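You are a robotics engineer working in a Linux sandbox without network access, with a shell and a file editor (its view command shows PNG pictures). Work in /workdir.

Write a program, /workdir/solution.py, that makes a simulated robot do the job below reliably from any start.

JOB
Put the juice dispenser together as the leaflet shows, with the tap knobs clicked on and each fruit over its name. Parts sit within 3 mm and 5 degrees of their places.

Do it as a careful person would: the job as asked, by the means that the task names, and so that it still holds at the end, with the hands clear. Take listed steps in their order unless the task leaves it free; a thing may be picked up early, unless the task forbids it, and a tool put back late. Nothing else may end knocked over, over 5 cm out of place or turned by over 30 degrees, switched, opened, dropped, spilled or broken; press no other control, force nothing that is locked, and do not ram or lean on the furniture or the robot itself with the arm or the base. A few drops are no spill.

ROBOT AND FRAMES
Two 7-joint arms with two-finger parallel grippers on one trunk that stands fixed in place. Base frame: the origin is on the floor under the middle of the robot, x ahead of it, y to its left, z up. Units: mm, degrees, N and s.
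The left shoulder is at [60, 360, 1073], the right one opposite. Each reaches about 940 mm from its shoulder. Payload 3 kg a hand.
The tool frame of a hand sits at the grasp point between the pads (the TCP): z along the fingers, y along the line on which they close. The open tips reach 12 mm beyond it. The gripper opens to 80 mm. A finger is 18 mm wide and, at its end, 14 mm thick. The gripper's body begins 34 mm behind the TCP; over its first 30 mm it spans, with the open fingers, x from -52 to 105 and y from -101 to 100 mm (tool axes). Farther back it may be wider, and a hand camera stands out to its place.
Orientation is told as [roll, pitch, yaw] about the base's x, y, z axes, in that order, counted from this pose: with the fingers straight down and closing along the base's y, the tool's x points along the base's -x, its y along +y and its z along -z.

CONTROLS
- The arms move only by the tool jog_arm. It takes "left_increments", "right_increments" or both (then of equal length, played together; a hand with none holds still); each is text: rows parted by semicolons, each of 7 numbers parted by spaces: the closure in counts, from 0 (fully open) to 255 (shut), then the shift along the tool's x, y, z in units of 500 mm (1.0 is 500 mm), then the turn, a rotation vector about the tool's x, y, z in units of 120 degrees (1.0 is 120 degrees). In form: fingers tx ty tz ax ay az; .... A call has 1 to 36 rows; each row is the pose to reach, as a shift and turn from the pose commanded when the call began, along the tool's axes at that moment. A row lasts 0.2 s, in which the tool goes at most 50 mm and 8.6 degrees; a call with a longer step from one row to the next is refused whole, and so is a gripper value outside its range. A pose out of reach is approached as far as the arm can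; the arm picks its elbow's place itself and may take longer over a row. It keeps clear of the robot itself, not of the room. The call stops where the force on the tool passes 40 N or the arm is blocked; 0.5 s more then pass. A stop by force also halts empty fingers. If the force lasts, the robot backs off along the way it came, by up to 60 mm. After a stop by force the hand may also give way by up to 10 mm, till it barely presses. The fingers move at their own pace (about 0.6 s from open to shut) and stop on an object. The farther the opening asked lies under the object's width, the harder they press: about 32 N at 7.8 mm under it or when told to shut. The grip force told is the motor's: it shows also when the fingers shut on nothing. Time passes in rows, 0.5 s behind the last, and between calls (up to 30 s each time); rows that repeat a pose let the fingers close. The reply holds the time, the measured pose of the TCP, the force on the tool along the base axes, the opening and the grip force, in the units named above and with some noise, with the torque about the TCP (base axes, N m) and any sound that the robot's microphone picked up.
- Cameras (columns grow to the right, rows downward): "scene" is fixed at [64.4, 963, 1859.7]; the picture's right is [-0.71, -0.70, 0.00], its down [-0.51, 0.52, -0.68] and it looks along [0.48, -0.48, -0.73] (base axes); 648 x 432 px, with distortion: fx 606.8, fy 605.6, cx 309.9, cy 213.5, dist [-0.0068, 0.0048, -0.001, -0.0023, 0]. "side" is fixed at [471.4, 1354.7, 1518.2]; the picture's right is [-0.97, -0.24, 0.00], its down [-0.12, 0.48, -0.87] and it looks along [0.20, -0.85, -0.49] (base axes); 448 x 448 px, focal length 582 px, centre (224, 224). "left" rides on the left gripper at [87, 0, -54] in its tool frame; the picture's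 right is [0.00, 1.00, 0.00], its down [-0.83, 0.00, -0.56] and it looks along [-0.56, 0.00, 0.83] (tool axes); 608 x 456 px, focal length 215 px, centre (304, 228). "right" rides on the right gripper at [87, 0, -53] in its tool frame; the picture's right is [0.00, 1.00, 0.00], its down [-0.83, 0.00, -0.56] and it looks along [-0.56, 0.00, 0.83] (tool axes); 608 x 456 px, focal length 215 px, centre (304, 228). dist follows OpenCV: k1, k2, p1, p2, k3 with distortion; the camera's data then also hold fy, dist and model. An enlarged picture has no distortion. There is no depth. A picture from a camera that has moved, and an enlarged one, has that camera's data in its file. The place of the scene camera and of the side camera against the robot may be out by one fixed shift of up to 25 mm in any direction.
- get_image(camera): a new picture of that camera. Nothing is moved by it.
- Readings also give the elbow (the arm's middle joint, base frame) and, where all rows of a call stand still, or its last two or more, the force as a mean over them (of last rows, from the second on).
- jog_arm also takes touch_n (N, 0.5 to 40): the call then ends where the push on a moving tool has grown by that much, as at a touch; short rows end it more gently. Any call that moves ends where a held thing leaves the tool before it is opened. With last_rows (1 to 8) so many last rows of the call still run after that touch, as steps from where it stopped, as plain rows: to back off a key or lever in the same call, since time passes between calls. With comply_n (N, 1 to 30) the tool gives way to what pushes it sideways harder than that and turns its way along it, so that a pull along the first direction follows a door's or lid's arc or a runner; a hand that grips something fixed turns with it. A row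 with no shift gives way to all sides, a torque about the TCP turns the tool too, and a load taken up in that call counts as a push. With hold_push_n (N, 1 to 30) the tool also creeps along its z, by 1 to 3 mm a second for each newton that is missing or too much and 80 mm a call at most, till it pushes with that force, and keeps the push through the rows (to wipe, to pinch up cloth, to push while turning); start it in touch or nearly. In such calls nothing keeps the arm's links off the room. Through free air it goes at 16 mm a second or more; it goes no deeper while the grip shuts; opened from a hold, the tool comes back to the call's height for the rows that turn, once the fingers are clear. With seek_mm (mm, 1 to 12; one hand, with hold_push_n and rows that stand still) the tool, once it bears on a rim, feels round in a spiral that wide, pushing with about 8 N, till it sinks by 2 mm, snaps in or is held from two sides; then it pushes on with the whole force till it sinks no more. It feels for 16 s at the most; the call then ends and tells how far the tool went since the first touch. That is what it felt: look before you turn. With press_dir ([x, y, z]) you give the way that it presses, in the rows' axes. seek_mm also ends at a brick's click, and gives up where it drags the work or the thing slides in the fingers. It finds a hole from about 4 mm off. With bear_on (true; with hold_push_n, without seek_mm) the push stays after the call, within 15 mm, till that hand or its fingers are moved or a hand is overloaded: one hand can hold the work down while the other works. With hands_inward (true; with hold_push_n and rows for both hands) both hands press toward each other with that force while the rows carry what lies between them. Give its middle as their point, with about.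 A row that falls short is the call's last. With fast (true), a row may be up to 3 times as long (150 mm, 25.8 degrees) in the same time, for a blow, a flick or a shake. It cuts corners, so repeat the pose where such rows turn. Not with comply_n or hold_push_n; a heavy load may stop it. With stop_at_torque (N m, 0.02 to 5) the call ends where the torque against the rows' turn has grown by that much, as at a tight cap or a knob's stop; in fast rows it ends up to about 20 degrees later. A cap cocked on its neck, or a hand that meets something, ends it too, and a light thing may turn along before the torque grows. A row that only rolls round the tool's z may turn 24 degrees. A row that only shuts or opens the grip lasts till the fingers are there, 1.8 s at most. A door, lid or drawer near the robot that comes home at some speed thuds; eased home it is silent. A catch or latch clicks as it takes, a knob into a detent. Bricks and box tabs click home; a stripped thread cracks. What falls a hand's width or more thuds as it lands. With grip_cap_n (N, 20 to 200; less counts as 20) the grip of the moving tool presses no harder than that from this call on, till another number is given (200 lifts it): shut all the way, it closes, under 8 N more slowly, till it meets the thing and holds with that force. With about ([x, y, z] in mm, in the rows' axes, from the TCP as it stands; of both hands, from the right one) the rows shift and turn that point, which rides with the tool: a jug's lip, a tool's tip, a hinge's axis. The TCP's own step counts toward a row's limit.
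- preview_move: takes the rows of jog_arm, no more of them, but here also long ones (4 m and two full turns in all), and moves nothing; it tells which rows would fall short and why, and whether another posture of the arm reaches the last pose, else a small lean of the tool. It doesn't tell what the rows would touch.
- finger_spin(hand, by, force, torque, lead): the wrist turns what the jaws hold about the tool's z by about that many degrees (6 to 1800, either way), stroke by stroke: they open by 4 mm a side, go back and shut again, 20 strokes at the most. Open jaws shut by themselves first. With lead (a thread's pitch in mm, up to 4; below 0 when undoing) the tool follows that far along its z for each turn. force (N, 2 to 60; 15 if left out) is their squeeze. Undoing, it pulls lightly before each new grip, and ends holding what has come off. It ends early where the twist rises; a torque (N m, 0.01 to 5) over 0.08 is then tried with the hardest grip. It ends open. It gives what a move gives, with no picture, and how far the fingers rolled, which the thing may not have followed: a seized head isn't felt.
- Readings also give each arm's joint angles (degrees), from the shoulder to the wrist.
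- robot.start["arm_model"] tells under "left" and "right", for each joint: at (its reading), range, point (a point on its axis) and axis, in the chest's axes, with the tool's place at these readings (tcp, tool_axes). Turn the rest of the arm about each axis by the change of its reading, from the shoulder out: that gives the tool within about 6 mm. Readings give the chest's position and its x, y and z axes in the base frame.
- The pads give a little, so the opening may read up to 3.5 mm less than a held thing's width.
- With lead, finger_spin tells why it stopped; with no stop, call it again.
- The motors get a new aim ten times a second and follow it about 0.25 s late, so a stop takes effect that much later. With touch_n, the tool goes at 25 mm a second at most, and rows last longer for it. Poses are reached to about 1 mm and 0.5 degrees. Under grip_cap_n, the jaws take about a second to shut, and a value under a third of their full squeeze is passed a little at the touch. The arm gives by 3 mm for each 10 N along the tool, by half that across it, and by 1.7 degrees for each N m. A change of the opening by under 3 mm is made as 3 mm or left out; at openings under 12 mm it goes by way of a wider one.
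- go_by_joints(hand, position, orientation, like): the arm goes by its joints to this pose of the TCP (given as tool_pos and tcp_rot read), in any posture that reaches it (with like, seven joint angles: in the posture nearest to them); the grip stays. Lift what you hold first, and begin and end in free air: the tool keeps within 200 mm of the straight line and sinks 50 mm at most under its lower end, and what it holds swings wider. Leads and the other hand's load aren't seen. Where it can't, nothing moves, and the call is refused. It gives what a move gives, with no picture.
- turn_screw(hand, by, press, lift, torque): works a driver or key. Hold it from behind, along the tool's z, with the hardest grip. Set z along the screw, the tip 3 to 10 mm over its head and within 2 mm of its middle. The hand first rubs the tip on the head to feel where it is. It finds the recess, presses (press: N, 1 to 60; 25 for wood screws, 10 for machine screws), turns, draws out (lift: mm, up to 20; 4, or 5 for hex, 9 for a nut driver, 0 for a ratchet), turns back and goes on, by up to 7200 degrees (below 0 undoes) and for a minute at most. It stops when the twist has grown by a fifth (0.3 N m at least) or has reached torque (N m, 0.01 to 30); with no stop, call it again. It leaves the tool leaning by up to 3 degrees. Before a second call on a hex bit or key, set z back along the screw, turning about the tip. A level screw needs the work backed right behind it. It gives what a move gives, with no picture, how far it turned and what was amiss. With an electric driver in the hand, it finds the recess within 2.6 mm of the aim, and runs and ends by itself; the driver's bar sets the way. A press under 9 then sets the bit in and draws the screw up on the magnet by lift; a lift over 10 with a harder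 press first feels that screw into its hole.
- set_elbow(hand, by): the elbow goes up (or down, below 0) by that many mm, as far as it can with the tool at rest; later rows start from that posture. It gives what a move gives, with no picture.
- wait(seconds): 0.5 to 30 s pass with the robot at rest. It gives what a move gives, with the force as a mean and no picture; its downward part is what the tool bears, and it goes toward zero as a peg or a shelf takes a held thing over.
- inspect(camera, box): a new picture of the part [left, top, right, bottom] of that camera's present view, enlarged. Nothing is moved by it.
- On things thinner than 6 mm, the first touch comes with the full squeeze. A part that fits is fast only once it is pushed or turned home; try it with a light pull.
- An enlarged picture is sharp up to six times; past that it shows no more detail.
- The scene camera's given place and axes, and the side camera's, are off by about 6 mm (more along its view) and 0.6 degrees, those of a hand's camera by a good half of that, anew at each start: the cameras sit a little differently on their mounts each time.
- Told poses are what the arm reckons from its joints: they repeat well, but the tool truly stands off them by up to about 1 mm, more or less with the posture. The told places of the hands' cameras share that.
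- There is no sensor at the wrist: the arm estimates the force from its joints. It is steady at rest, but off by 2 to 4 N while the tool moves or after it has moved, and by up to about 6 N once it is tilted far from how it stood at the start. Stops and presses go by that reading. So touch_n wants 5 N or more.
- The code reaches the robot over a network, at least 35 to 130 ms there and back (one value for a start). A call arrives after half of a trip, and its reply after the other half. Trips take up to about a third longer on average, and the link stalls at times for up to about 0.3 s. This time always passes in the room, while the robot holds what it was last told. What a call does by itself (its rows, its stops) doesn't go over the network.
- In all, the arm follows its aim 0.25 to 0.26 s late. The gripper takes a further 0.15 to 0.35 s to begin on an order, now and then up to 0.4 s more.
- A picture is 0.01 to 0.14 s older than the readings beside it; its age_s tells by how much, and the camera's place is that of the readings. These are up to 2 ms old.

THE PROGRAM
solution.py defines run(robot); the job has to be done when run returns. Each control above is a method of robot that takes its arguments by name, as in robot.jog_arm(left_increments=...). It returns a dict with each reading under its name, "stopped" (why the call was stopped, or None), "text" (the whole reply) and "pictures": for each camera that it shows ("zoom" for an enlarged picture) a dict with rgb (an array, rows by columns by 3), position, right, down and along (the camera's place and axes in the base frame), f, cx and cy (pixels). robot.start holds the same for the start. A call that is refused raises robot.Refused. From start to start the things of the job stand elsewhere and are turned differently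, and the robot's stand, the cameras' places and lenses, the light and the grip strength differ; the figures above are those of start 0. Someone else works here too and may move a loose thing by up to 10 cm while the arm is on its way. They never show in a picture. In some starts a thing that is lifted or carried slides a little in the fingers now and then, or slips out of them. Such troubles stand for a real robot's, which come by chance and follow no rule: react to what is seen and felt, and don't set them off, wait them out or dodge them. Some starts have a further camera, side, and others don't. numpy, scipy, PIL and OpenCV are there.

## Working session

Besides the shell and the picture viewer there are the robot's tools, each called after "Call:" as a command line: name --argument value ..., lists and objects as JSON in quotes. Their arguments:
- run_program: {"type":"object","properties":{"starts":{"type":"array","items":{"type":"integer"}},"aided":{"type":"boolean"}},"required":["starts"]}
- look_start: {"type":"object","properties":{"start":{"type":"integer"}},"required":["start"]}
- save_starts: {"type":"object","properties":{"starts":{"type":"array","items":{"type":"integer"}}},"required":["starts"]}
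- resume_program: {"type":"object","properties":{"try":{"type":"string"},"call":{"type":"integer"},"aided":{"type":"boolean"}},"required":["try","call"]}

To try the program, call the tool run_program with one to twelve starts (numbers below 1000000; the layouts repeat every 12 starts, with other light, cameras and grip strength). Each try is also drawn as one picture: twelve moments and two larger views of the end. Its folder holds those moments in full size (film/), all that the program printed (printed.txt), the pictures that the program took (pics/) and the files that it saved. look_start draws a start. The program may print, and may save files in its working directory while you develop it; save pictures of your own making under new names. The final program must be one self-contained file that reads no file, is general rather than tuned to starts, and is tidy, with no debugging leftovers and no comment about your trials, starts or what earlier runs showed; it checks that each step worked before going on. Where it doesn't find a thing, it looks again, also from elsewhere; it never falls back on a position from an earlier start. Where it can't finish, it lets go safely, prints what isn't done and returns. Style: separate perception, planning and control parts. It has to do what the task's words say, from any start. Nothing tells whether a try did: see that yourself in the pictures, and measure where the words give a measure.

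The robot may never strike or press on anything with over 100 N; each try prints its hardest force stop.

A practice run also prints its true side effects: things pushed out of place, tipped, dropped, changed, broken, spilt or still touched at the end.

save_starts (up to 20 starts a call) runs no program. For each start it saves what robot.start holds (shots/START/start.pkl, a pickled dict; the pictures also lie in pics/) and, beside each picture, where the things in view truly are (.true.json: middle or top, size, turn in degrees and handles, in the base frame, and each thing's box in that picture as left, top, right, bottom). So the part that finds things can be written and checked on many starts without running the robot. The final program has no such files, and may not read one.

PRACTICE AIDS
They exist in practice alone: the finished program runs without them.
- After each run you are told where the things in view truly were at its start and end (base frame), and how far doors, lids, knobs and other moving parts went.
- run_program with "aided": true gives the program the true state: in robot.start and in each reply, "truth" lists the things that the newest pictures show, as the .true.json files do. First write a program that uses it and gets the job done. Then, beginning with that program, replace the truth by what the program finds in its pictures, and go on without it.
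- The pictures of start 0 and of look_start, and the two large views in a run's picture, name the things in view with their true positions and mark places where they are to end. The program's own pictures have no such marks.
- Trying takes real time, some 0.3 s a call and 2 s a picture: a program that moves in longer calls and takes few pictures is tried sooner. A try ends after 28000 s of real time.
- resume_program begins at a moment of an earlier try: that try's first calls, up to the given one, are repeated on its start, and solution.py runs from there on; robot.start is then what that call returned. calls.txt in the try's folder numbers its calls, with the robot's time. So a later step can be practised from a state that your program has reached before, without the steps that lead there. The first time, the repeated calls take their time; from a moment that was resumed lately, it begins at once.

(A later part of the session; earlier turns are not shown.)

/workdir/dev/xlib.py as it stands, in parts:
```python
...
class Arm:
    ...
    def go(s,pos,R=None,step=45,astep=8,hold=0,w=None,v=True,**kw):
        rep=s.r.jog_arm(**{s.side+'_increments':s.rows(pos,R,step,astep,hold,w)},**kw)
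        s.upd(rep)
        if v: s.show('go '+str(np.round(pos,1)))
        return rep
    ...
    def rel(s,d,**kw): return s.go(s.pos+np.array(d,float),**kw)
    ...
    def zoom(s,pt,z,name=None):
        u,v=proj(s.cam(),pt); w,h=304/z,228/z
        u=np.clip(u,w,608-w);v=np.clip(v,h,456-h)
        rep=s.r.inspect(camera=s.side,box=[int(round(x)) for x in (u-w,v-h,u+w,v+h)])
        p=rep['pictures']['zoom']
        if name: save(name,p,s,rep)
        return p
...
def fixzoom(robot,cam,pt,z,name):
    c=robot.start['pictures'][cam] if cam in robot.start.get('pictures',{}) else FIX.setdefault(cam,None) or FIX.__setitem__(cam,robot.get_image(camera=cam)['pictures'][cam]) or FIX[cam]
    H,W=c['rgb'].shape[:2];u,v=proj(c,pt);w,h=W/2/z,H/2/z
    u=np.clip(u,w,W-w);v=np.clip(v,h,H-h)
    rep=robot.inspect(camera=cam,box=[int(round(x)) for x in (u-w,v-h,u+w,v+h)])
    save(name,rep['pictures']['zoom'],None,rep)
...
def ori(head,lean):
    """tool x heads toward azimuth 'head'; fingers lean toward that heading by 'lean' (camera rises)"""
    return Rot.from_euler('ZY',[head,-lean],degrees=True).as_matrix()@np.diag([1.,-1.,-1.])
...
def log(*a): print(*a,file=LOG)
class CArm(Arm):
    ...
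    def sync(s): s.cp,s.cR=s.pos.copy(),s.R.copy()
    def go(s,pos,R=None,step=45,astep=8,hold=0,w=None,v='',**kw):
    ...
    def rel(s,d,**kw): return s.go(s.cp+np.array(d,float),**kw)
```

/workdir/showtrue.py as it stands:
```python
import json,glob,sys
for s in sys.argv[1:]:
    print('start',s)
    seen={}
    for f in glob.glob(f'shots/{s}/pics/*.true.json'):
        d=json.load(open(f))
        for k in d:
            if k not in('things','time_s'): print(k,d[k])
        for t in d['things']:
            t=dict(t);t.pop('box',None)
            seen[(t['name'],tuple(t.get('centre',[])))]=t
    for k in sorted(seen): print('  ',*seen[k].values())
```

```bash
cd /workdir; cut -c1-230 runs/007_start2/log.txt | sed -n 25,125p
```

```text
l over t 93.4 [592.8 388.6 806.4] err [ 0.8 -0.4 -0.6] [ 0.2 -0.1  0.1] F [0.8 1.6 0.5] w 66.0 g 0.1  
l down t 95.4 [592.3 389.4 756.7] err [ 0.3  0.4 -0.3] [ 0.2 -0.2  0.1] F [1.6 0.6 1.7] w 66.0 g 0.0  
l grip t 97.6 [592.3 389.4 756.8] err [ 0.3  0.4 -0.2] [ 0.2 -0.2  0.1] F [1.5 0.4 2.1] w 54.4 g 0.8  
l grip t 99.5 [593.1 388.4 756.9] err [ 1.1 -0.6 -0.1] [ 0.2 -0.2  0.1] F [1.4 0.7 1.8] w 50.0 g 1.1  
l grip t 101.5 [593.2 388.6 756.3] err [ 1.2 -0.4 -0.7] [-0.2  0.2  0.1] F [0.8 0.3 0.5] w 45.6 g 2.6  
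l grip t 103.8 [593.  388.6 756.9] err [ 1.  -0.4 -0.1] [-0.2  0.2  0.1] F [1.1 0.1 2.3] w 28.6 g 33.0  
l up t 107.2 [ 592.5  388.7 1050.1] err [ 0.5 -0.3  0.1] [-0.2 -0.1 -0. ] F [1.4 1.2 1. ] w 28.2 g 33.1  
l above t 121.3 [774.6  71.6 938.7] err [-0.4 -0.4  0.7] [-0.3 -0.  -0.2] F [0.8 0.  1.2] w 52.7 g 33.5  
l insert t 123.7 [775.5  71.5 929.6] err [ 0.5 -0.5 39.6] [-0.2 -0.  -0.1] F [1.6 1.  1.4] w 54.1 g 33.5 stopped in row 8 (left hand): the force on the tool changed by as much as was asked; the commanded pose now lies on the row's
l rest t 124.9 [775.5  71.5 929.6] err [0. 0. 0.] [0. 0. 0.] F [0.7 1.3 1.5] w 54.1 g 33.2  
l open t 127.1 [774.7  71.9 929.8] err [-0.8  0.4  0.2] [0. 0. 0.] F [1.5 1.1 1.5] w 66.3 g 0.0  
l clear t 128.5 [774.9  71.8 969.4] err [-0.6  0.3 -0.2] [-0.1  0.  -0.1] F [1.2 1.4 0.7] w 66.3 g 0.1  
    drip pan [659.0, 73.0, 757.0] [56.0, 80.0, 22.0] -90.0 0 [746.0, 768.0]
    drip grid [660.0, 72.0, 764.0] [48.0, 72.0, 28.0] -90.0 0 [750.0, 778.0]
    bowl seal [774.0, 72.0, 917.0] [55.0, 55.0, 12.0] -91.0 4 [909.0, 925.0]
----- bearing
l over t 135.5 [657.8 463.9 806.4] err [-0.2  0.9  0.4] [-0.  0.  0.] F [0.9 2.  1.1] w 30.3 g 0.0  
l down t 137.5 [657.6 463.6 756. ] err [-0.4  0.6  0. ] [-0.  0.  0.] F [0.6 1.2 1.4] w 30.3 g 0.1  
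l grip t 139.4 [657.6 463.6 756.1] err [-0.4  0.6  0.1] [-0.  0.  0.] F [0.7 1.1 1.6] w 12.9 g 33.2  
l up t 143.1 [ 657.1  463.  1050.3] err [-0.9  0.   0.3] [-0.   0.1  0. ] F [0.  0.9 0.4] w 12.9 g 33.1  
l above t 157.3 [774.5  72.2 981.1] err [-0.5  0.2  0.1] [-0.  -0.1 -0.3] F [1.2 1.2 0.5] w 12.9 g 32.6  
l insert t 162.2 [775.   71.8 946.9] err [ 0.  -0.2 13.9] [ 0.   0.  -0.3] F [0.6 0.7 1.3] w 12.9 g 33.2 stopped in row 20 (left hand): the force on the tool changed by as much as was asked; the commanded pose now lies on the row'
l rest t 163.3 [775.   71.9 946.9] err [0.  0.1 0. ] [-0.1 -0.2 -0. ] F [ 3.2 -1.1  0.9] w 12.9 g 32.9  
l open t 165.6 [774.2  72.5 946.9] err [-0.8  0.7  0. ] [-0.1 -0.2 -0. ] F [0.1 1.1 1.8] w 29.9 g 0.0  
l clear t 167.0 [773.5  72.1 987.4] err [-1.5  0.3  0.5] [-0.1 -0.1  0.1] F [0.8 1.  1.7] w 29.9 g 0.1  
    drip pan [659.0, 73.0, 757.0] [56.0, 80.0, 22.0] -90.0 0 [746.0, 768.0]
    drip grid [660.0, 72.0, 764.0] [48.0, 72.0, 28.0] -90.0 0 [750.0, 778.0]
    bowl seal [774.0, 72.0, 917.0] [55.0, 55.0, 12.0] -91.0 4 [909.0, 925.0]
    paddle bearing [775.0, 72.0, 939.0] [13.0, 13.0, 16.0] -99.0 0 [931.0, 947.0]
----- bowl
l over t 173.7 [848.4 297.9 910.6] err [-1.6  0.9  0.6] [ 0.2 -0.1  0.2] F [-0.4  0.6  1.1] w 23.8 g 0.1  
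l down t 175.7 [848.1 297.9 860.1] err [-1.9  0.9  0.1] [ 0.2 -0.1  0.2] F [ 0.8 -0.1  2.1] w 23.8 g 0.1  
l grip t 177.7 [848.1 298.  860.3] err [-1.9  1.   0.3] [ 0.1 -0.1  0.2] F [0.2 0.6 3.2] w 3.1 g 33.1  
l up t 180.9 [ 848.5  297.8 1050.5] err [-1.5  0.8  0.5] [-0.1 -0.   0.2] F [-0.2  1.4 -2.3] w 3.1 g 33.5  
l above t 196.3 [ 773.9  128.9 1036. ] err [-1.1 -0.1  1. ] [-0.1 -0.   0.4] F [-0.3  1.4  1.5] w 3.1 g 32.7  
l insert t 201.9 [774.2 129.7 990.2] err [-0.8  0.7  3.2] [-0.2  0.1  0.4] F [1.  1.9 5.6] w 3.1 g 33.3  
l rest t 203.1 [774.1 129.6 990.2] err [-0.9  0.6  3.2] [-0.1 -0.   0.5] F [1.  1.7 5.8] w 3.1 g 32.7  
l open t 205.6 [774.  129.5 990.3] err [-1.   0.5  3.3] [-0.1 -0.   0.5] F [0.4 0.7 1.7] w 23.8 g 0.1  
l clear t 206.9 [ 773.7  129.6 1026.9] err [-1.3  0.6 -0.1] [-0.1 -0.   0.5] F [ 0.3  0.7 -0.1] w 23.8 g 0.0  
    drip pan [659.0, 73.0, 757.0] [56.0, 80.0, 22.0] -90.0 0 [746.0, 768.0]
    drip grid [660.0, 72.0, 764.0] [48.0, 72.0, 28.0] -90.0 0 [750.0, 778.0]
    bowl seal [774.0, 72.0, 915.0] [55.0, 55.0, 12.0] -90.0 11 [903.0, 926.0]
    paddle bearing [775.0, 72.0, 939.0] [13.0, 13.0, 16.0] -99.0 0 [931.0, 947.0]
    dispenser bowl [752.0, 72.0, 932.0] [119.0, 167.0, 125.0] -90.0 0 [870.0, 995.0]
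----- paddle
l over t 214.7 [699.9 395.4 889.9] err [-2.1 -0.6  0.9] [ 0.2 -0.   0.3] F [-0.2  1.3  1.5] w 29.9 g 0.1  
l down t 216.7 [699.8 395.9 839.8] err [-2.2 -0.1  0.8] [ 0.2 -0.   0.3] F [-0.5  0.3  0.7] w 29.9 g 0.0  
l grip t 218.7 [699.8 395.9 839.9] err [-2.2 -0.1  0.9] [ 0.2 -0.   0.3] F [-0.6  0.2  0.9] w 12.9 g 32.6  
l up t 222.5 [ 699.5  396.5 1050.3] err [-2.5  0.5  0.3] [0.2 0.1 0.3] F [ 1.   1.1 -0.2] w 12.9 g 33.6  
l above t 236.5 [ 774.7   72.  1034.3] err [-0.3  0.   0.3] [ 0.  -0.1  0.3] F [0.5 0.5 0.8] w 12.9 g 32.5  
l insert t 239.7 [ 775.1   72.2 1017.1] err [ 0.1  0.2 31.1] [-0.1 -0.5  0.3] F [1.1 0.9 0.8] w 12.9 g 32.6 stopped in row 12 (left hand): the force on the tool changed by as much as was asked; the commanded pose now lies on the r
l rest t 240.9 [ 775.3   72.1 1017.1] err [ 0.2 -0.1  0. ] [0.4 0.4 0. ] F [1.  1.2 1.2] w 12.9 g 33.0  
l open t 243.1 [ 774.6   72.3 1017.6] err [-0.5  0.1  0.5] [0.4 0.4 0. ] F [0.3 1.  0.3] w 29.9 g 0.0  
l clear t 244.5 [ 775.3   72.9 1057.5] err [0.2 0.7 0.4] [0.4 0.4 0. ] F [-0.2  0.6  0.2] w 29.9 g 0.0  
    drip pan [659.0, 73.0, 757.0] [56.0, 80.0, 22.0] -90.0 0 [746.0, 768.0]
    drip grid [660.0, 72.0, 764.0] [48.0, 72.0, 28.0] -90.0 0 [750.0, 778.0]
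    bowl seal [775.0, 72.0, 910.0] [55.0, 55.0, 12.0] -90.0 1 [904.0, 917.0]
    paddle bearing [775.0, 72.0, 939.0] [13.0, 13.0, 16.0] -99.0 0 [931.0, 947.0]
    dispenser bowl [752.0, 72.0, 932.0] [119.0, 167.0, 125.0] -90.0 0 [870.0, 995.0]
    stirring paddle [777.0, 73.0, 967.0] [72.0, 72.0, 100.0] -90.0 1 [916.0, 1017.0]
----- piston
l over t 252.1 [710.9 305.4 841.8] err [-2.1  0.4  1.8] [0.1 0.5 0.2] F [1.3 0.3 1.6] w 33.7 g 0.0  
l down t 254.1 [710.5 305.7 792.2] err [-2.5  0.7  2.2] [0.1 0.5 0.2] F [ 0.9 -0.3  2.2] w 33.7 g 0.1  
l grip t 256.2 [710.5 305.3 792.3] err [-2.5  0.3  2.3] [0.1 0.5 0.2] F [ 0.5 -1.1  1.2] w 20.7 g 32.7  
l up t 259.4 [ 712.2  305.3 1052.4] err [-0.8  0.3  2.4] [0.1 0.6 0.2] F [ 1.5  0.6 -0.1] w 20.7 g 32.8  
l above t 273.1 [678.5  71.7 974.4] err [-1.5 -0.3  1.4] [ 0.2  0.5 -0. ] F [0.7 1.2 1.1] w 20.7 g 33.0  
l insert t 275.9 [678.6  71.6 961.5] err [-1.4 -0.4 36.5] [ 0.2  0.5 -0. ] F [0.7 1.4 1.5] w 20.7 g 32.7 stopped in row 10 (left hand): the force on the tool changed by as much as was asked; the commanded pose now lies on the row'
l rest t 277.1 [678.7  71.6 961.5] err [0.1 0.  0. ] [0. 0. 0.] F [0.4 1.4 1.6] w 20.7 g 33.2  
l open t 279.4 [678.7  71.6 961.5] err [0.1 0.  0. ] [0. 0. 0.] F [0.9 1.3 1.6] w 33.7 g 0.1  
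l clear t 280.7 [ 678.2   71.9 1000.9] err [-0.4  0.3 -0.6] [0.1 0.1 0. ] F [ 0.7  0.6 -0.4] w 33.7 g 0.1  
    drip pan [659.0, 73.0, 757.0] [56.0, 80.0, 22.0] -90.0 0 [746.0, 768.0]
    drip grid [660.0, 72.0, 764.0] [48.0, 72.0, 28.0] -90.0 0 [750.0, 778.0]
    bowl seal [775.0, 72.0, 910.0] [55.0, 55.0, 12.0] -90.0 1 [904.0, 917.0]
    paddle bearing [775.0, 72.0, 939.0] [13.0, 13.0, 16.0] -99.0 0 [931.0, 947.0]
    dispenser bowl [752.0, 72.0, 932.0] [119.0, 167.0, 125.0] -90.0 0 [870.0, 995.0]
    stirring paddle [777.0, 73.0, 967.0] [72.0, 72.0, 100.0] -90.0 1 [916.0, 1017.0]
    tap piston [681.0, 72.0, 939.0] [22.0, 22.0, 55.0] -90.0 1 [911.0, 967.0]
----- knob
l over t 286.8 [698.  211.6 809.7] err [-0.3 -0.2 -0.3] [-0.2  0.  -0.1] F [-0.6  1.2  1.9] w 39.8 g 0.0  
l down t 288.8 [698.2 211.6 759.6] err [-0.1 -0.2 -0.4] [-0.2  0.  -0.1] F [1.5 1.5 1.5] w 39.8 g 0.1  
l grip t 290.7 [698.2 211.7 759.7] err [-0.1 -0.1 -0.3] [-0.2  0.  -0.1] F [1.4 1.7 1.6] w 26.2 g 32.9  
l up t 294.3 [ 697.9  212.4 1049.7] err [-0.4  0.6 -0.3] [0.  0.1 0.1] F [ 1.   0.9 -0.4] w 26.2 g 32.7  
l above t 307.4 [680.4  72.4 987.4] err [0.4 0.4 0.4] [0.1 0.1 0.1] F [0.8 0.1 1. ] w 26.2 g 33.3  
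l insert t 309.4 [680.6  71.9 981.8] err [ 0.6 -0.1 42.8] [0.2 0.1 0.2] F [1.2 1.4 1.5] w 26.2 g 32.9 stopped in row 6 (left hand): the force on the tool changed by as much as was asked; the commanded pose now lies on the row's li
l rest t 310.6 [680.   72.4 981.7] err [-0.6  0.5 -0.1] [0. 0. 0.] F [0.9 1.5 1. ] w 26.2 g 32.6  
l press 8 t 313.2 [681.1  71.9 980.7] err [ 0.5  0.  -1.1] [-0.1 -0.3 -0. ] F [0.7 1.9 6.3] w 26.2 g 33.3  
l press 14 t 315.8 [680.6  71.6 978.9] err [-0.5 -0.3 -1.8] [-0.1 -0.3 -0. ] F [-1.3  1.2 13.9] w 26.2 g 32.7  
l press 20 t 318.5 [679.6  71.5 955.3] err [ -1.   -0.1 -23.6] [-0.   0.3 -0. ] F [ 0.   0.8 10.9] w 26.2 g 33.5  
l press 26 t 321.1 [679.8  70.6 943.8] err [  0.2  -0.9 -11.5] [-0.3 -0.6 -0.1] F [-4.1  2.8 25.2] w 22.8 g 32.8  
l open t 324.1 [679.8  70.9 944.2] err [0.  0.3 0.4] [-0.   0.3 -0. ] F [0.6 1.7 2.1] w 39.8 g 0.1  
l clear t 325.5 [680.7  72.2 970.6] err [  0.9   1.6 -13.2] [0.3 0.6 0. ] F [ 0.9  1.6 -0.1] w 39.8 g 0.0  
    drip pan [659.0, 73.0, 757.0] [56.0, 80.0, 22.0] -90.0 0 [746.0, 768.0]
    drip grid [660.0, 72.0, 764.0] [48.0, 72.0, 28.0] -90.0 0 [750.0, 778.0]
    bowl seal [775.0, 72.0, 910.0] [55.0, 55.0, 12.0] -90.0 1 [904.0, 917.0]
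    paddle bearing [775.0, 72.0, 939.0] [13.0, 13.0, 16.0] -99.0 0 [931.0, 947.0]
    dispenser bowl [747.0, 71.0, 932.0] [119.0, 167.0, 125.0] -91.0 0 [870.0, 995.0]
    stirring paddle [777.0, 73.0, 967.0] [72.0, 72.0, 100.0] -90.0 1 [916.0, 1017.0]
    tap piston [675.0, 72.0, 923.0] [22.0, 22.0, 55.0] -96.0 3 [895.0, 951.0]
----- lid
l over t 334.5 [846.1 427.4 805.4] err [ -1.9   3.4 -14.6] [ 0.4  0.9 -0. ] F [1.4 0.4 2. ] w 43.9 g 0.1  
l down t 336.5 [847.3 427.6 767.8] err [-0.7  3.6 -2.2] [ 0.   0.3 -0.1] F [-3.9  1.2 18.5] w 43.5 g 0.0  
```

```bash
cd /workdir; python3 mont.py /tmp/m.png 4 runs/003_start0/leaf0[0-9].png runs/003_start0/leaf1[01].png; cat mont.py; python3 mont.py /tmp/m2.png 4 runs/007_start2/{seal_grip,seal_side,seal_above,seal_in,bearing_held,bearing_side,bearing_above,piston_held,piston_above,knob_held,paddle_held,bowl_held}.png
```

```text
import sys
from PIL import Image
out=sys.argv[1]; n=int(sys.argv[2]); fs=sys.argv[3:]
ims=[Image.open(f).convert('RGB') for f in fs]
w=max(i.width for i in ims);h=max(i.height for i in ims)
M=Image.new('RGB',(w*n,h*((len(ims)+n-1)//n)))
for k,i in enumerate(ims): M.paste(i,((k%n)*w,(k//n)*h))
M.save(out)
```

View /tmp/m.png

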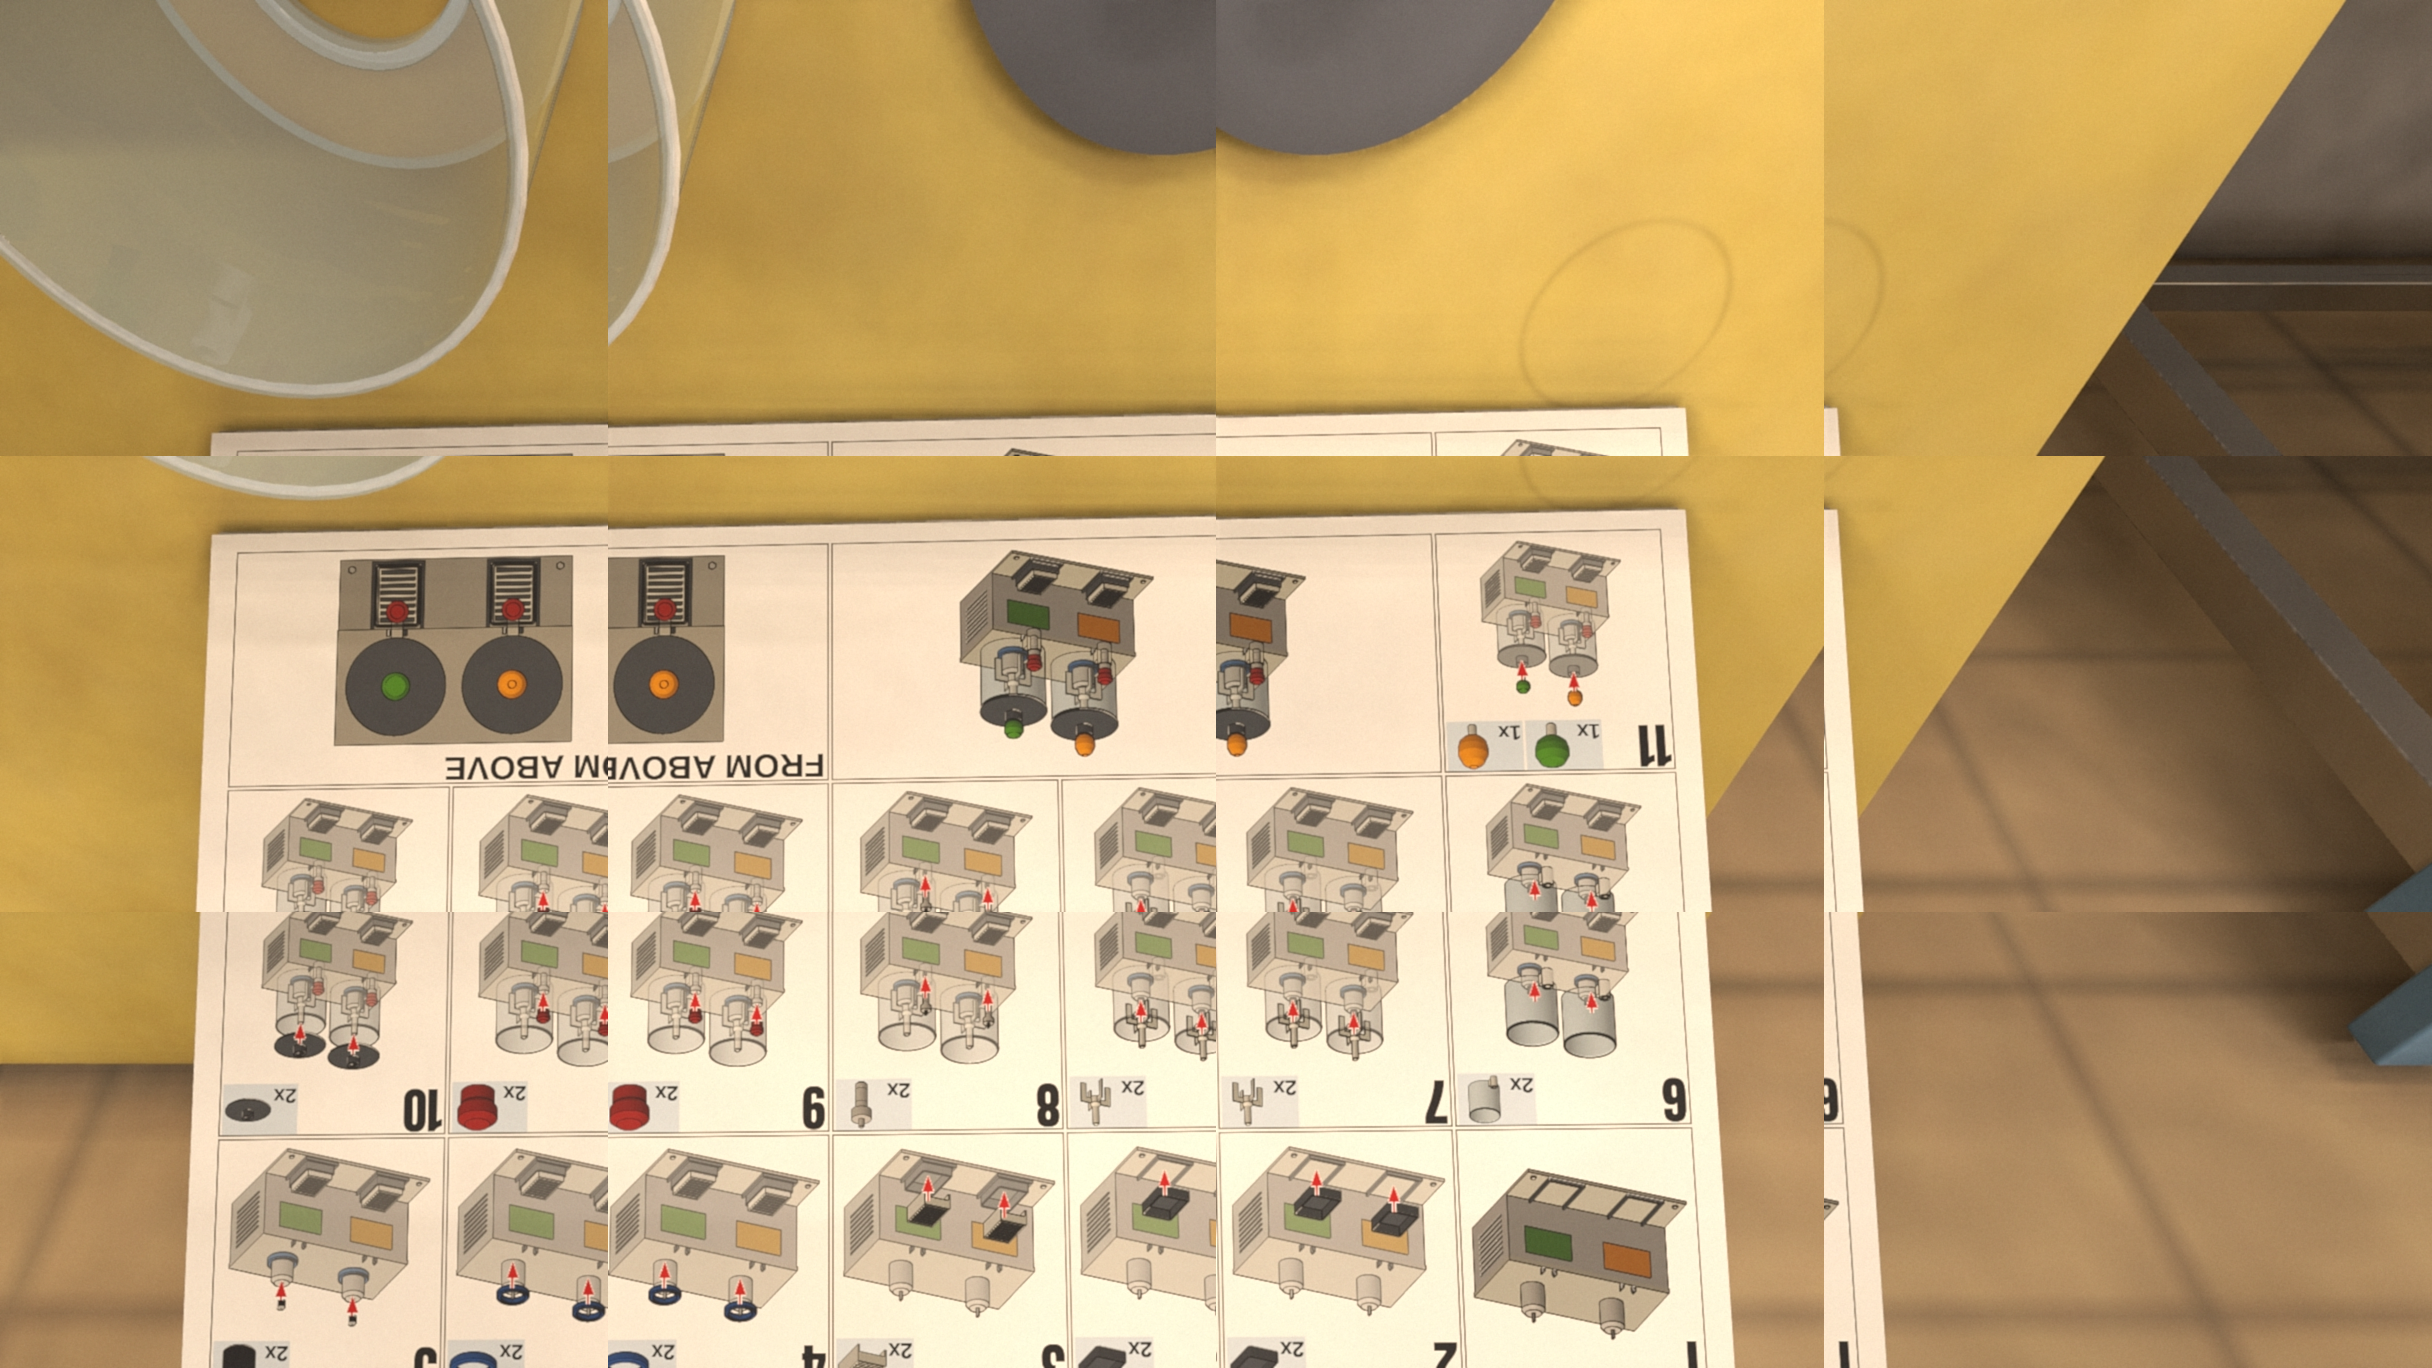

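View /tmp/m2.png

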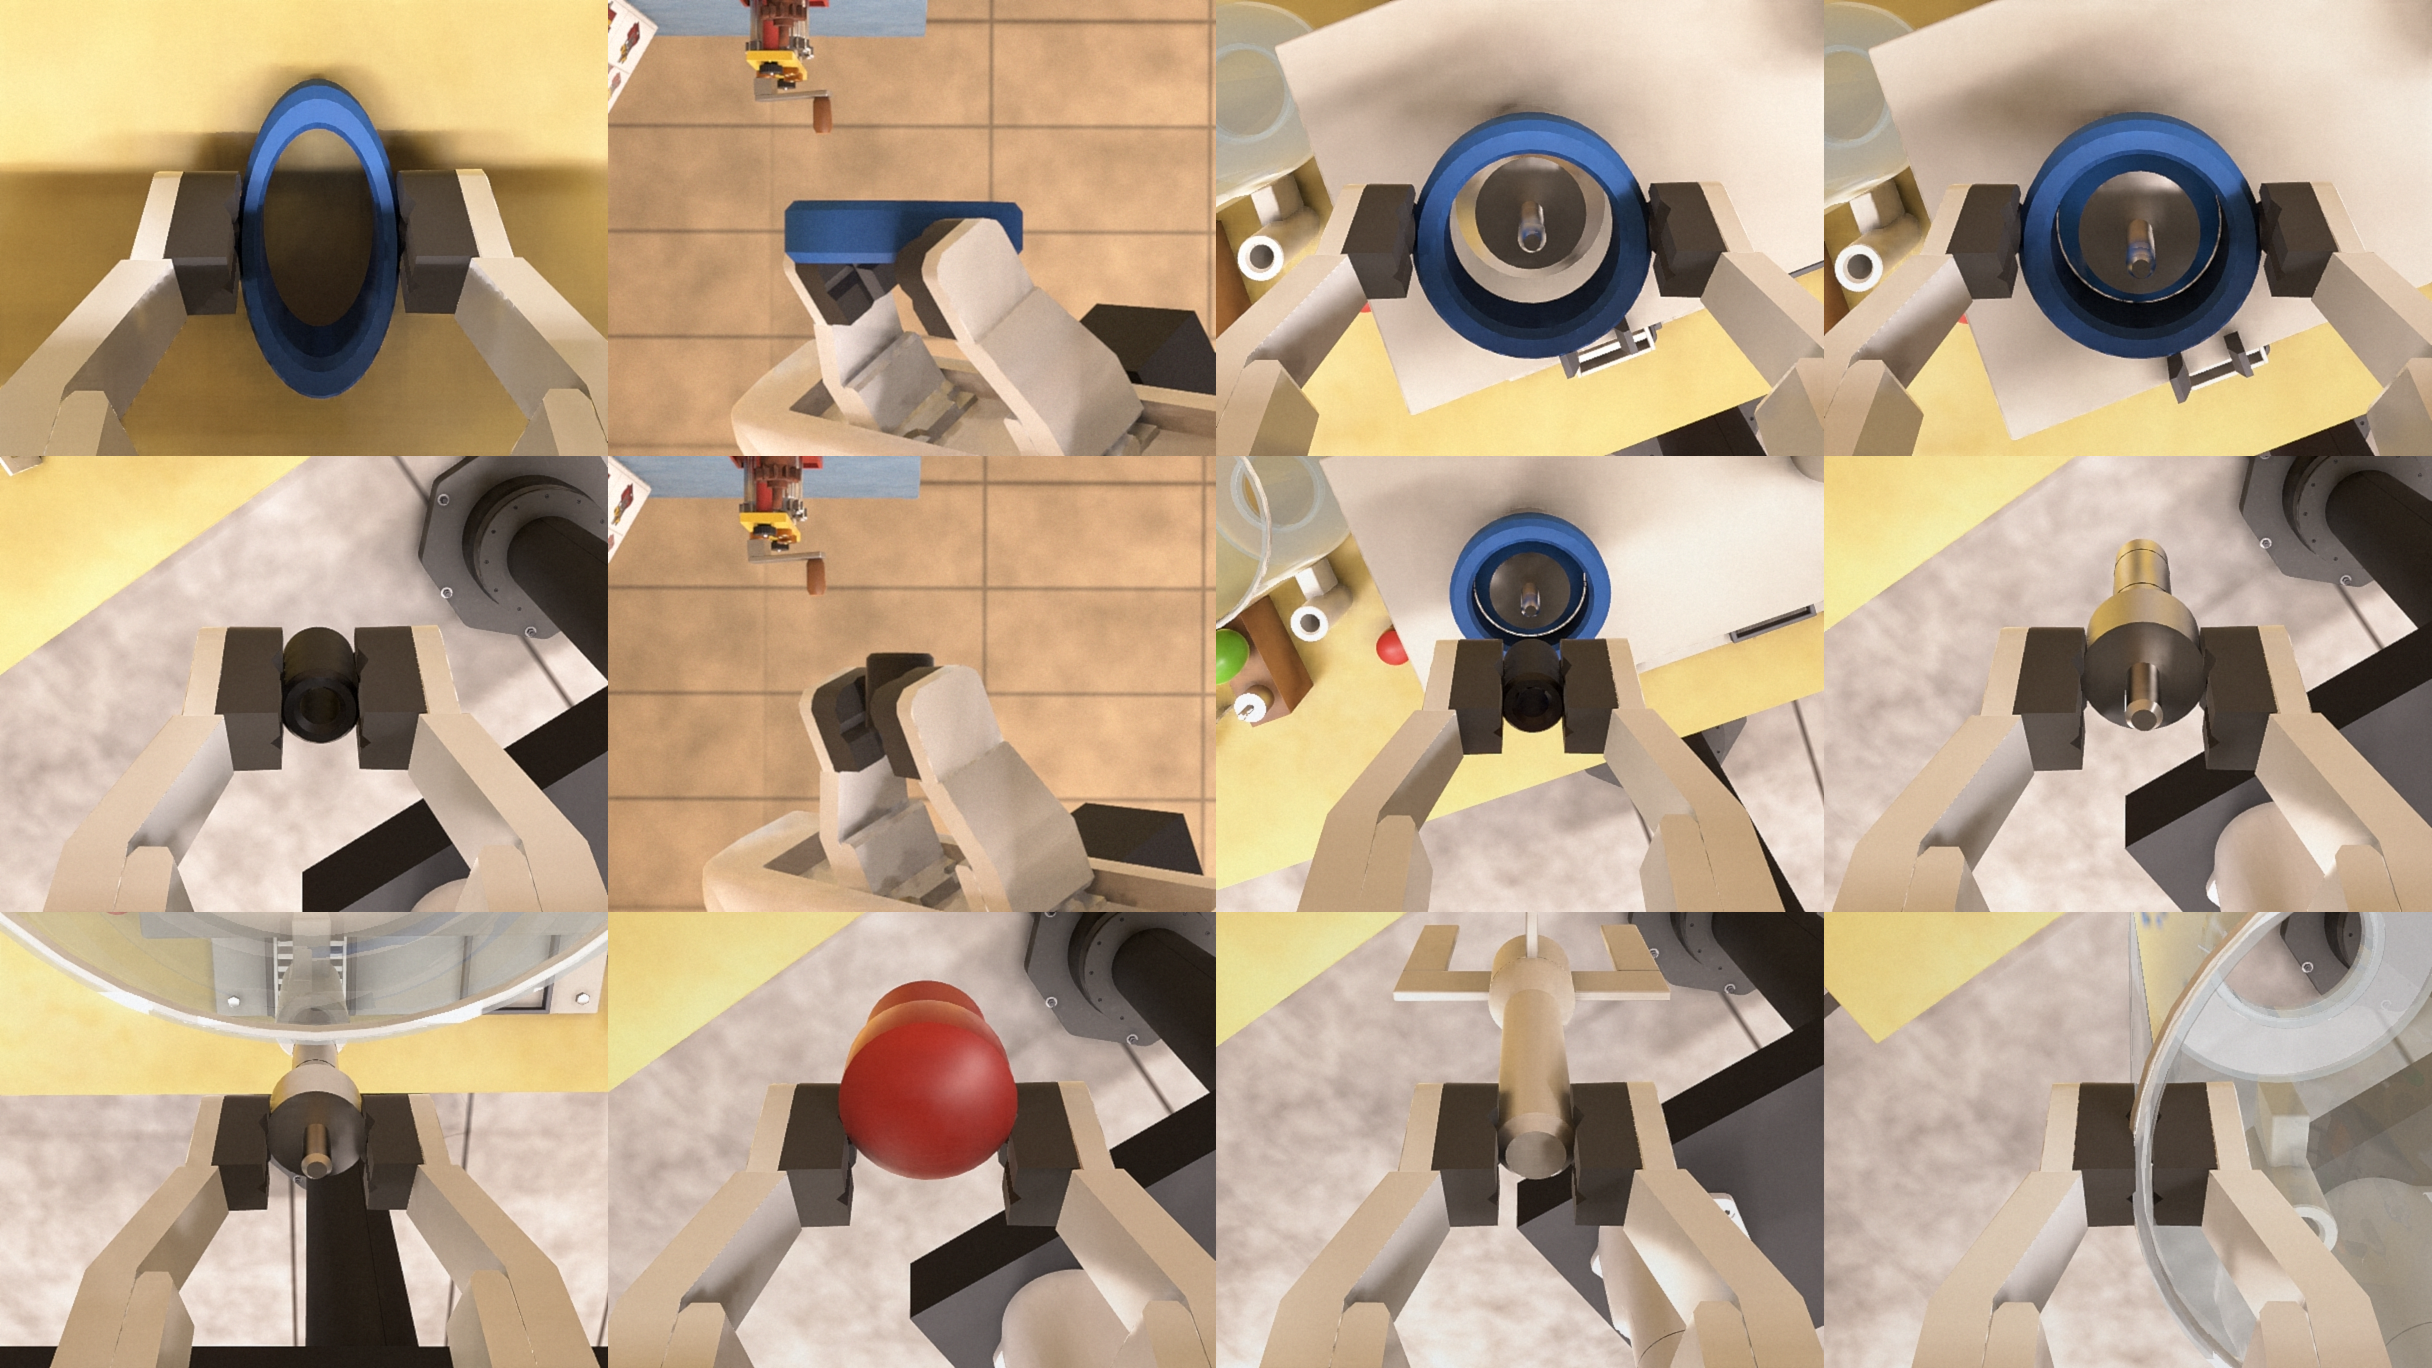

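```bash
cd /workdir; cat > dev/e6.py <<'EOF'
def run(robot):
    L=CArm(robot,'left');R=CArm(robot,'right')
    R.go([450,-350,1150])
    T={t['name']:t for t in robot.start['truth'] if t['centre'][1]>0}
    P=lambda n:T[n]['centre'][:2]
    two=abs(P('bowl seal')[0]-592)<3
    jobs=[('seal',P('bowl seal'),0,18,12,0,45,66,(775,72,870),-20,52),
      ('bearing',P('paddle bearing'),0,17,16,0,25,30,(775,72,920),-20,20),
      ('bowl',(850,240+58),0,120,125,0,20,24,(775,72+58,870),0,20),
      ('paddle',P('stirring paddle'),0,97,100,T['stirring paddle']['yaw']+90,15,30,(775,72,890),0,24),
      ('piston',(713,305),2,44,55,0,35,34,(680,72,880),0,38),
      ('knob',(708.75,203.4) if two else (697.4,211.5),0,22,22,0,35,40,(680,72,924),0,16),
      ('lid',P('bowl lid'),0,30,33,0,25,44,(775,72,988),-20,12),
      ('lime',(757,305),18,35,50,0,25,48,(775,72,1003),-20,22)]
    h=180
    def travel(p,h2,lean):
        nonlocal h
        if abs(h2-h)>150: L.go((L.cp+p)/2,ori((h+h2)/2,0))
        L.go(p,ori(h2,lean));h=h2
    def exact(p,**kw):
        Rr=L.cR;L.go(p,hold=2,**kw);L.sync();L.go(p,Rr,hold=1,v='exact')
    def truth(nm,goal):
        L.zoom(goal,3,nm)
        for t in pickle.load(open(nm+'.pkl','rb'))['truth']:
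            if abs(t['centre'][1]-72)<50: log('   ',*[t[k] for k in('name','centre','yaw','tilt','foot_top_z')])
    for nm,xy,z0,gz,H,hd,lean,w,goal,hd2,depth in jobs:
        log('-----',nm)
        if nm=='knob': hd=-75;lean=20
        travel(np.array([*xy,1000.]),hd,lean)
        exact([*xy,740+z0+gz+50],w=w)
        L.go([*xy,740+z0+gz],step=12,hold=2,v='down')
        L.go(L.cp,w=48 if nm=='seal' and not two else 0,hold=4,v='grip')
        L.rel([0,0,40],step=10);L.go([*xy,1080 if nm in('bowl','lid','lime') else 1110 if nm=='paddle' else 1020],v='up');L.zoom(L.pos,2.5,nm+'_held')
        g=np.array(goal,float)+[0,0,gz]
        travel(np.array([g[0],g[1],L.cp[2]]),hd2,lean)
        if nm=='bowl': exact(g+[0,0,70])
        if nm=='paddle': exact(g+[0,0,55])
        exact(g+[0,0,depth+4],step=15,w=0);L.zoom(L.pos,2,nm+'_above')
        for k in range(22):
            L.rel([0,0,-4],step=2,hold=2,v=f'push {L.cp[2]-4-g[2]:.0f}')
            if L.force[2]>(12 if nm in('paddle',) and L.pos[2]<g[2]+3 else 26) or L.rep['stopped']: break
        truth(nm+'_in',goal)
        Rr=L.cR;L.go([g[0],g[1],L.pos[2]],hold=1,v='relax')
        L.go(L.cp,w=w,hold=4,v='open')
        L.go(L.cp-(Rr[:,2]*25 if nm=='seal' else 0)+[0,0,30],step=10,v='clear');truth(nm+'_done',goal)
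        L.go([g[0]-20,g[1],1090],hold=2);L.sync();fixzoom(robot,'scene',[740,72,940],5,nm+'_scene')
    L.go([600,250,1100])
EOF
cat dev/xlib.py dev/e6.py > solution.py; python3 showtrue.py 4 | grep -v ', -[0-9]*.0, [78]'
```

```text
start 4
   bowl lid [854.0, 398.0, 756.0] [124.0, 124.0, 33.0] -92.0 0 [740.0, 773.0]
   bowl seal [615.0, 380.0, 746.0] [55.0, 55.0, 12.0] -89.0 0 [740.0, 752.0]
   dispenser bowl [826.0, 240.0, 802.0] [119.0, 167.0, 125.0] -90.0 0 [740.0, 865.0]
   drip grid [637.0, 304.0, 754.0] [48.0, 72.0, 28.0] -96.0 0 [740.0, 768.0]
   drip pan [610.0, 217.0, 751.0] [56.0, 80.0, 22.0] -109.0 0 [740.0, 762.0]
   paddle bearing [744.0, 507.0, 748.0] [13.0, 13.0, 16.0] -95.0 0 [740.0, 756.0]
   stirring paddle [705.0, 439.0, 790.0] [72.0, 72.0, 100.0] -85.0 0 [740.0, 840.0]
   tap piston [713.0, 305.0, 769.0] [22.0, 22.0, 55.0] -90.0 0 [742.0, 797.0]
```

Call:
run_program --starts '[2,4]' --aided true

```text
start 2: the program ran to its end; ended at 297 s after 220 calls; force stops 7, the hardest at 59 N; side effects: none; picture: runs/008_start2/film.png
truly, at the start (base frame, mm): drip pan middle [626.0, 209.0, 751.0], turned -59.0 degrees; drip grid middle [606.0, 297.0, 754.0], turned -89.0 degrees; bowl seal middle [592.0, 389.0, 746.0], turned -78.0 degrees; paddle bearing middle [658.0, 463.0, 748.0], turned -78.0 degrees; dispenser bowl middle [826.0, 240.0, 802.0], turned -90.0 degrees; stirring paddle middle [702.0, 396.0, 790.0], turned -93.0 degrees; bowl lid middle [848.0, 424.0, 756.0], turned -101.0 degrees; tap piston middle [713.0, 305.0, 769.0], turned -90.0 degrees; mango topper middle [757.0, -305.0, 787.0], turned -90.0 degrees; drip pan middle [630.0, -202.0, 751.0], turned -92.0 degrees; drip grid middle [629.0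, -284.0, 754.0], turned -74.0 degrees; bowl seal middle [638.0, -380.0, 746.0], turned -99.0 degrees; paddle bearing middle [571.0, -360.0, 748.0], turned -121.0 degrees; dispenser bowl middle [826.0, -240.0, 802.0], turned -90.0 degrees; stirring paddle middle [733.0, -419.0, 790.0], turned -99.0 degrees; bowl lid middle [891.0, -397.0, 756.0], turned -103.0 degrees
truly, at the end (base frame, mm): drip pan middle [626.0, 209.0, 751.0], turned -59.0 degrees; drip grid middle [606.0, 297.0, 754.0], turned -89.0 degrees; bowl seal middle [771.0, 76.0, 912.0], turned -86.0 degrees; paddle bearing middle [777.0, 71.0, 938.0], turned -134.0 degrees; dispenser bowl middle [751.0, 72.0, 932.0], turned -91.0 degrees; stirring paddle middle [781.0, 69.0, 952.0], turned -90.0 degrees; bowl lid middle [775.0, 71.0, 1010.0], turned -120.0 degrees; tap piston middle [713.0, 305.0, 769.0], turned -90.0 degrees; mango topper middle [757.0, -305.0, 787.0], turned -90.0 degrees; drip pan middle [630.0, -202.0, 751.0], turned -92.0 degrees; drip grid middle [629.0, -284.0, 754.0], turned -74.0 degrees; bowl seal middle [638.0, -380.0, 746.0], turned -99.0 degrees; paddle bearing middle [571.0, -360.0, 748.0], turned -121.0 degrees; dispenser bowl middle [826.0, -240.0, 802.0], turned -90.0 degrees; stirring paddle middle [733.0, -419.0, 790.0], turned -99.0 degrees; bowl lid middle [891.0, -397.0, 756.0], turned -103.0 degrees

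start 4: the program ran to its end; ended at 315 s after 235 calls; force stops 8, the hardest at 64 N; side effects: none; picture: runs/008_start4/film.png
truly, at the start (base frame, mm): drip pan middle [610.0, 217.0, 751.0], turned -109.0 degrees; drip grid middle [637.0, 304.0, 754.0], turned -96.0 degrees; bowl seal middle [615.0, 380.0, 746.0], turned -89.0 degrees; paddle bearing middle [744.0, 507.0, 748.0], turned -95.0 degrees; dispenser bowl middle [826.0, 240.0, 802.0], turned -90.0 degrees; stirring paddle middle [705.0, 439.0, 790.0], turned -85.0 degrees; bowl lid middle [854.0, 398.0, 756.0], turned -92.0 degrees; tap piston middle [713.0, 305.0, 769.0], turned -90.0 degrees; mango topper middle [757.0, -305.0, 787.0], turned -90.0 degrees; drip pan middle [611.0, -213.0, 751.0], turned -82.0 degrees; drip grid middle [626.0, -310.0, 754.0], turned -92.0 degrees; bowl seal middle [611.0, -397.0, 746.0], turned -84.0 degrees; paddle bearing middle [598.0, -472.0, 748.0], turned -119.0 degrees; dispenser bowl middle [826.0, -240.0, 802.0], turned -90.0 degrees; stirring paddle middle [710.0, -397.0, 790.0], turned -86.0 degrees; bowl lid middle [850.0, -422.0, 756.0], turned -76.0 degrees
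truly, at the end (base frame, mm): drip pan middle [610.0, 217.0, 751.0], turned -109.0 degrees; drip grid middle [640.0, 300.0, 754.0], turned -94.0 degrees; bowl seal middle [775.0, 72.0, 912.0], turned -110.0 degrees; paddle bearing middle [744.0, 507.0, 748.0], turned -95.0 degrees; dispenser bowl middle [751.0, 72.0, 932.0], turned -89.0 degrees; stirring paddle middle [687.0, 438.0, 790.0], turned -87.0 degrees; bowl lid middle [775.0, 72.0, 1004.0], turned -112.0 degrees; tap piston middle [713.0, 305.0, 769.0], turned -90.0 degrees; mango topper middle [757.0, -305.0, 787.0], turned -90.0 degrees; drip pan middle [611.0, -213.0, 751.0], turned -82.0 degrees; drip grid middle [626.0, -310.0, 754.0], turned -92.0 degrees; bowl seal middle [611.0, -397.0, 746.0], turned -84.0 degrees; paddle bearing middle [598.0, -472.0, 748.0], turned -119.0 degrees; dispenser bowl middle [826.0, -240.0, 802.0], turned -90.0 degrees; stirring paddle middle [710.0, -397.0, 790.0], turned -86.0 degrees; bowl lid middle [850.0, -422.0, 756.0], turned -76.0 degrees
```

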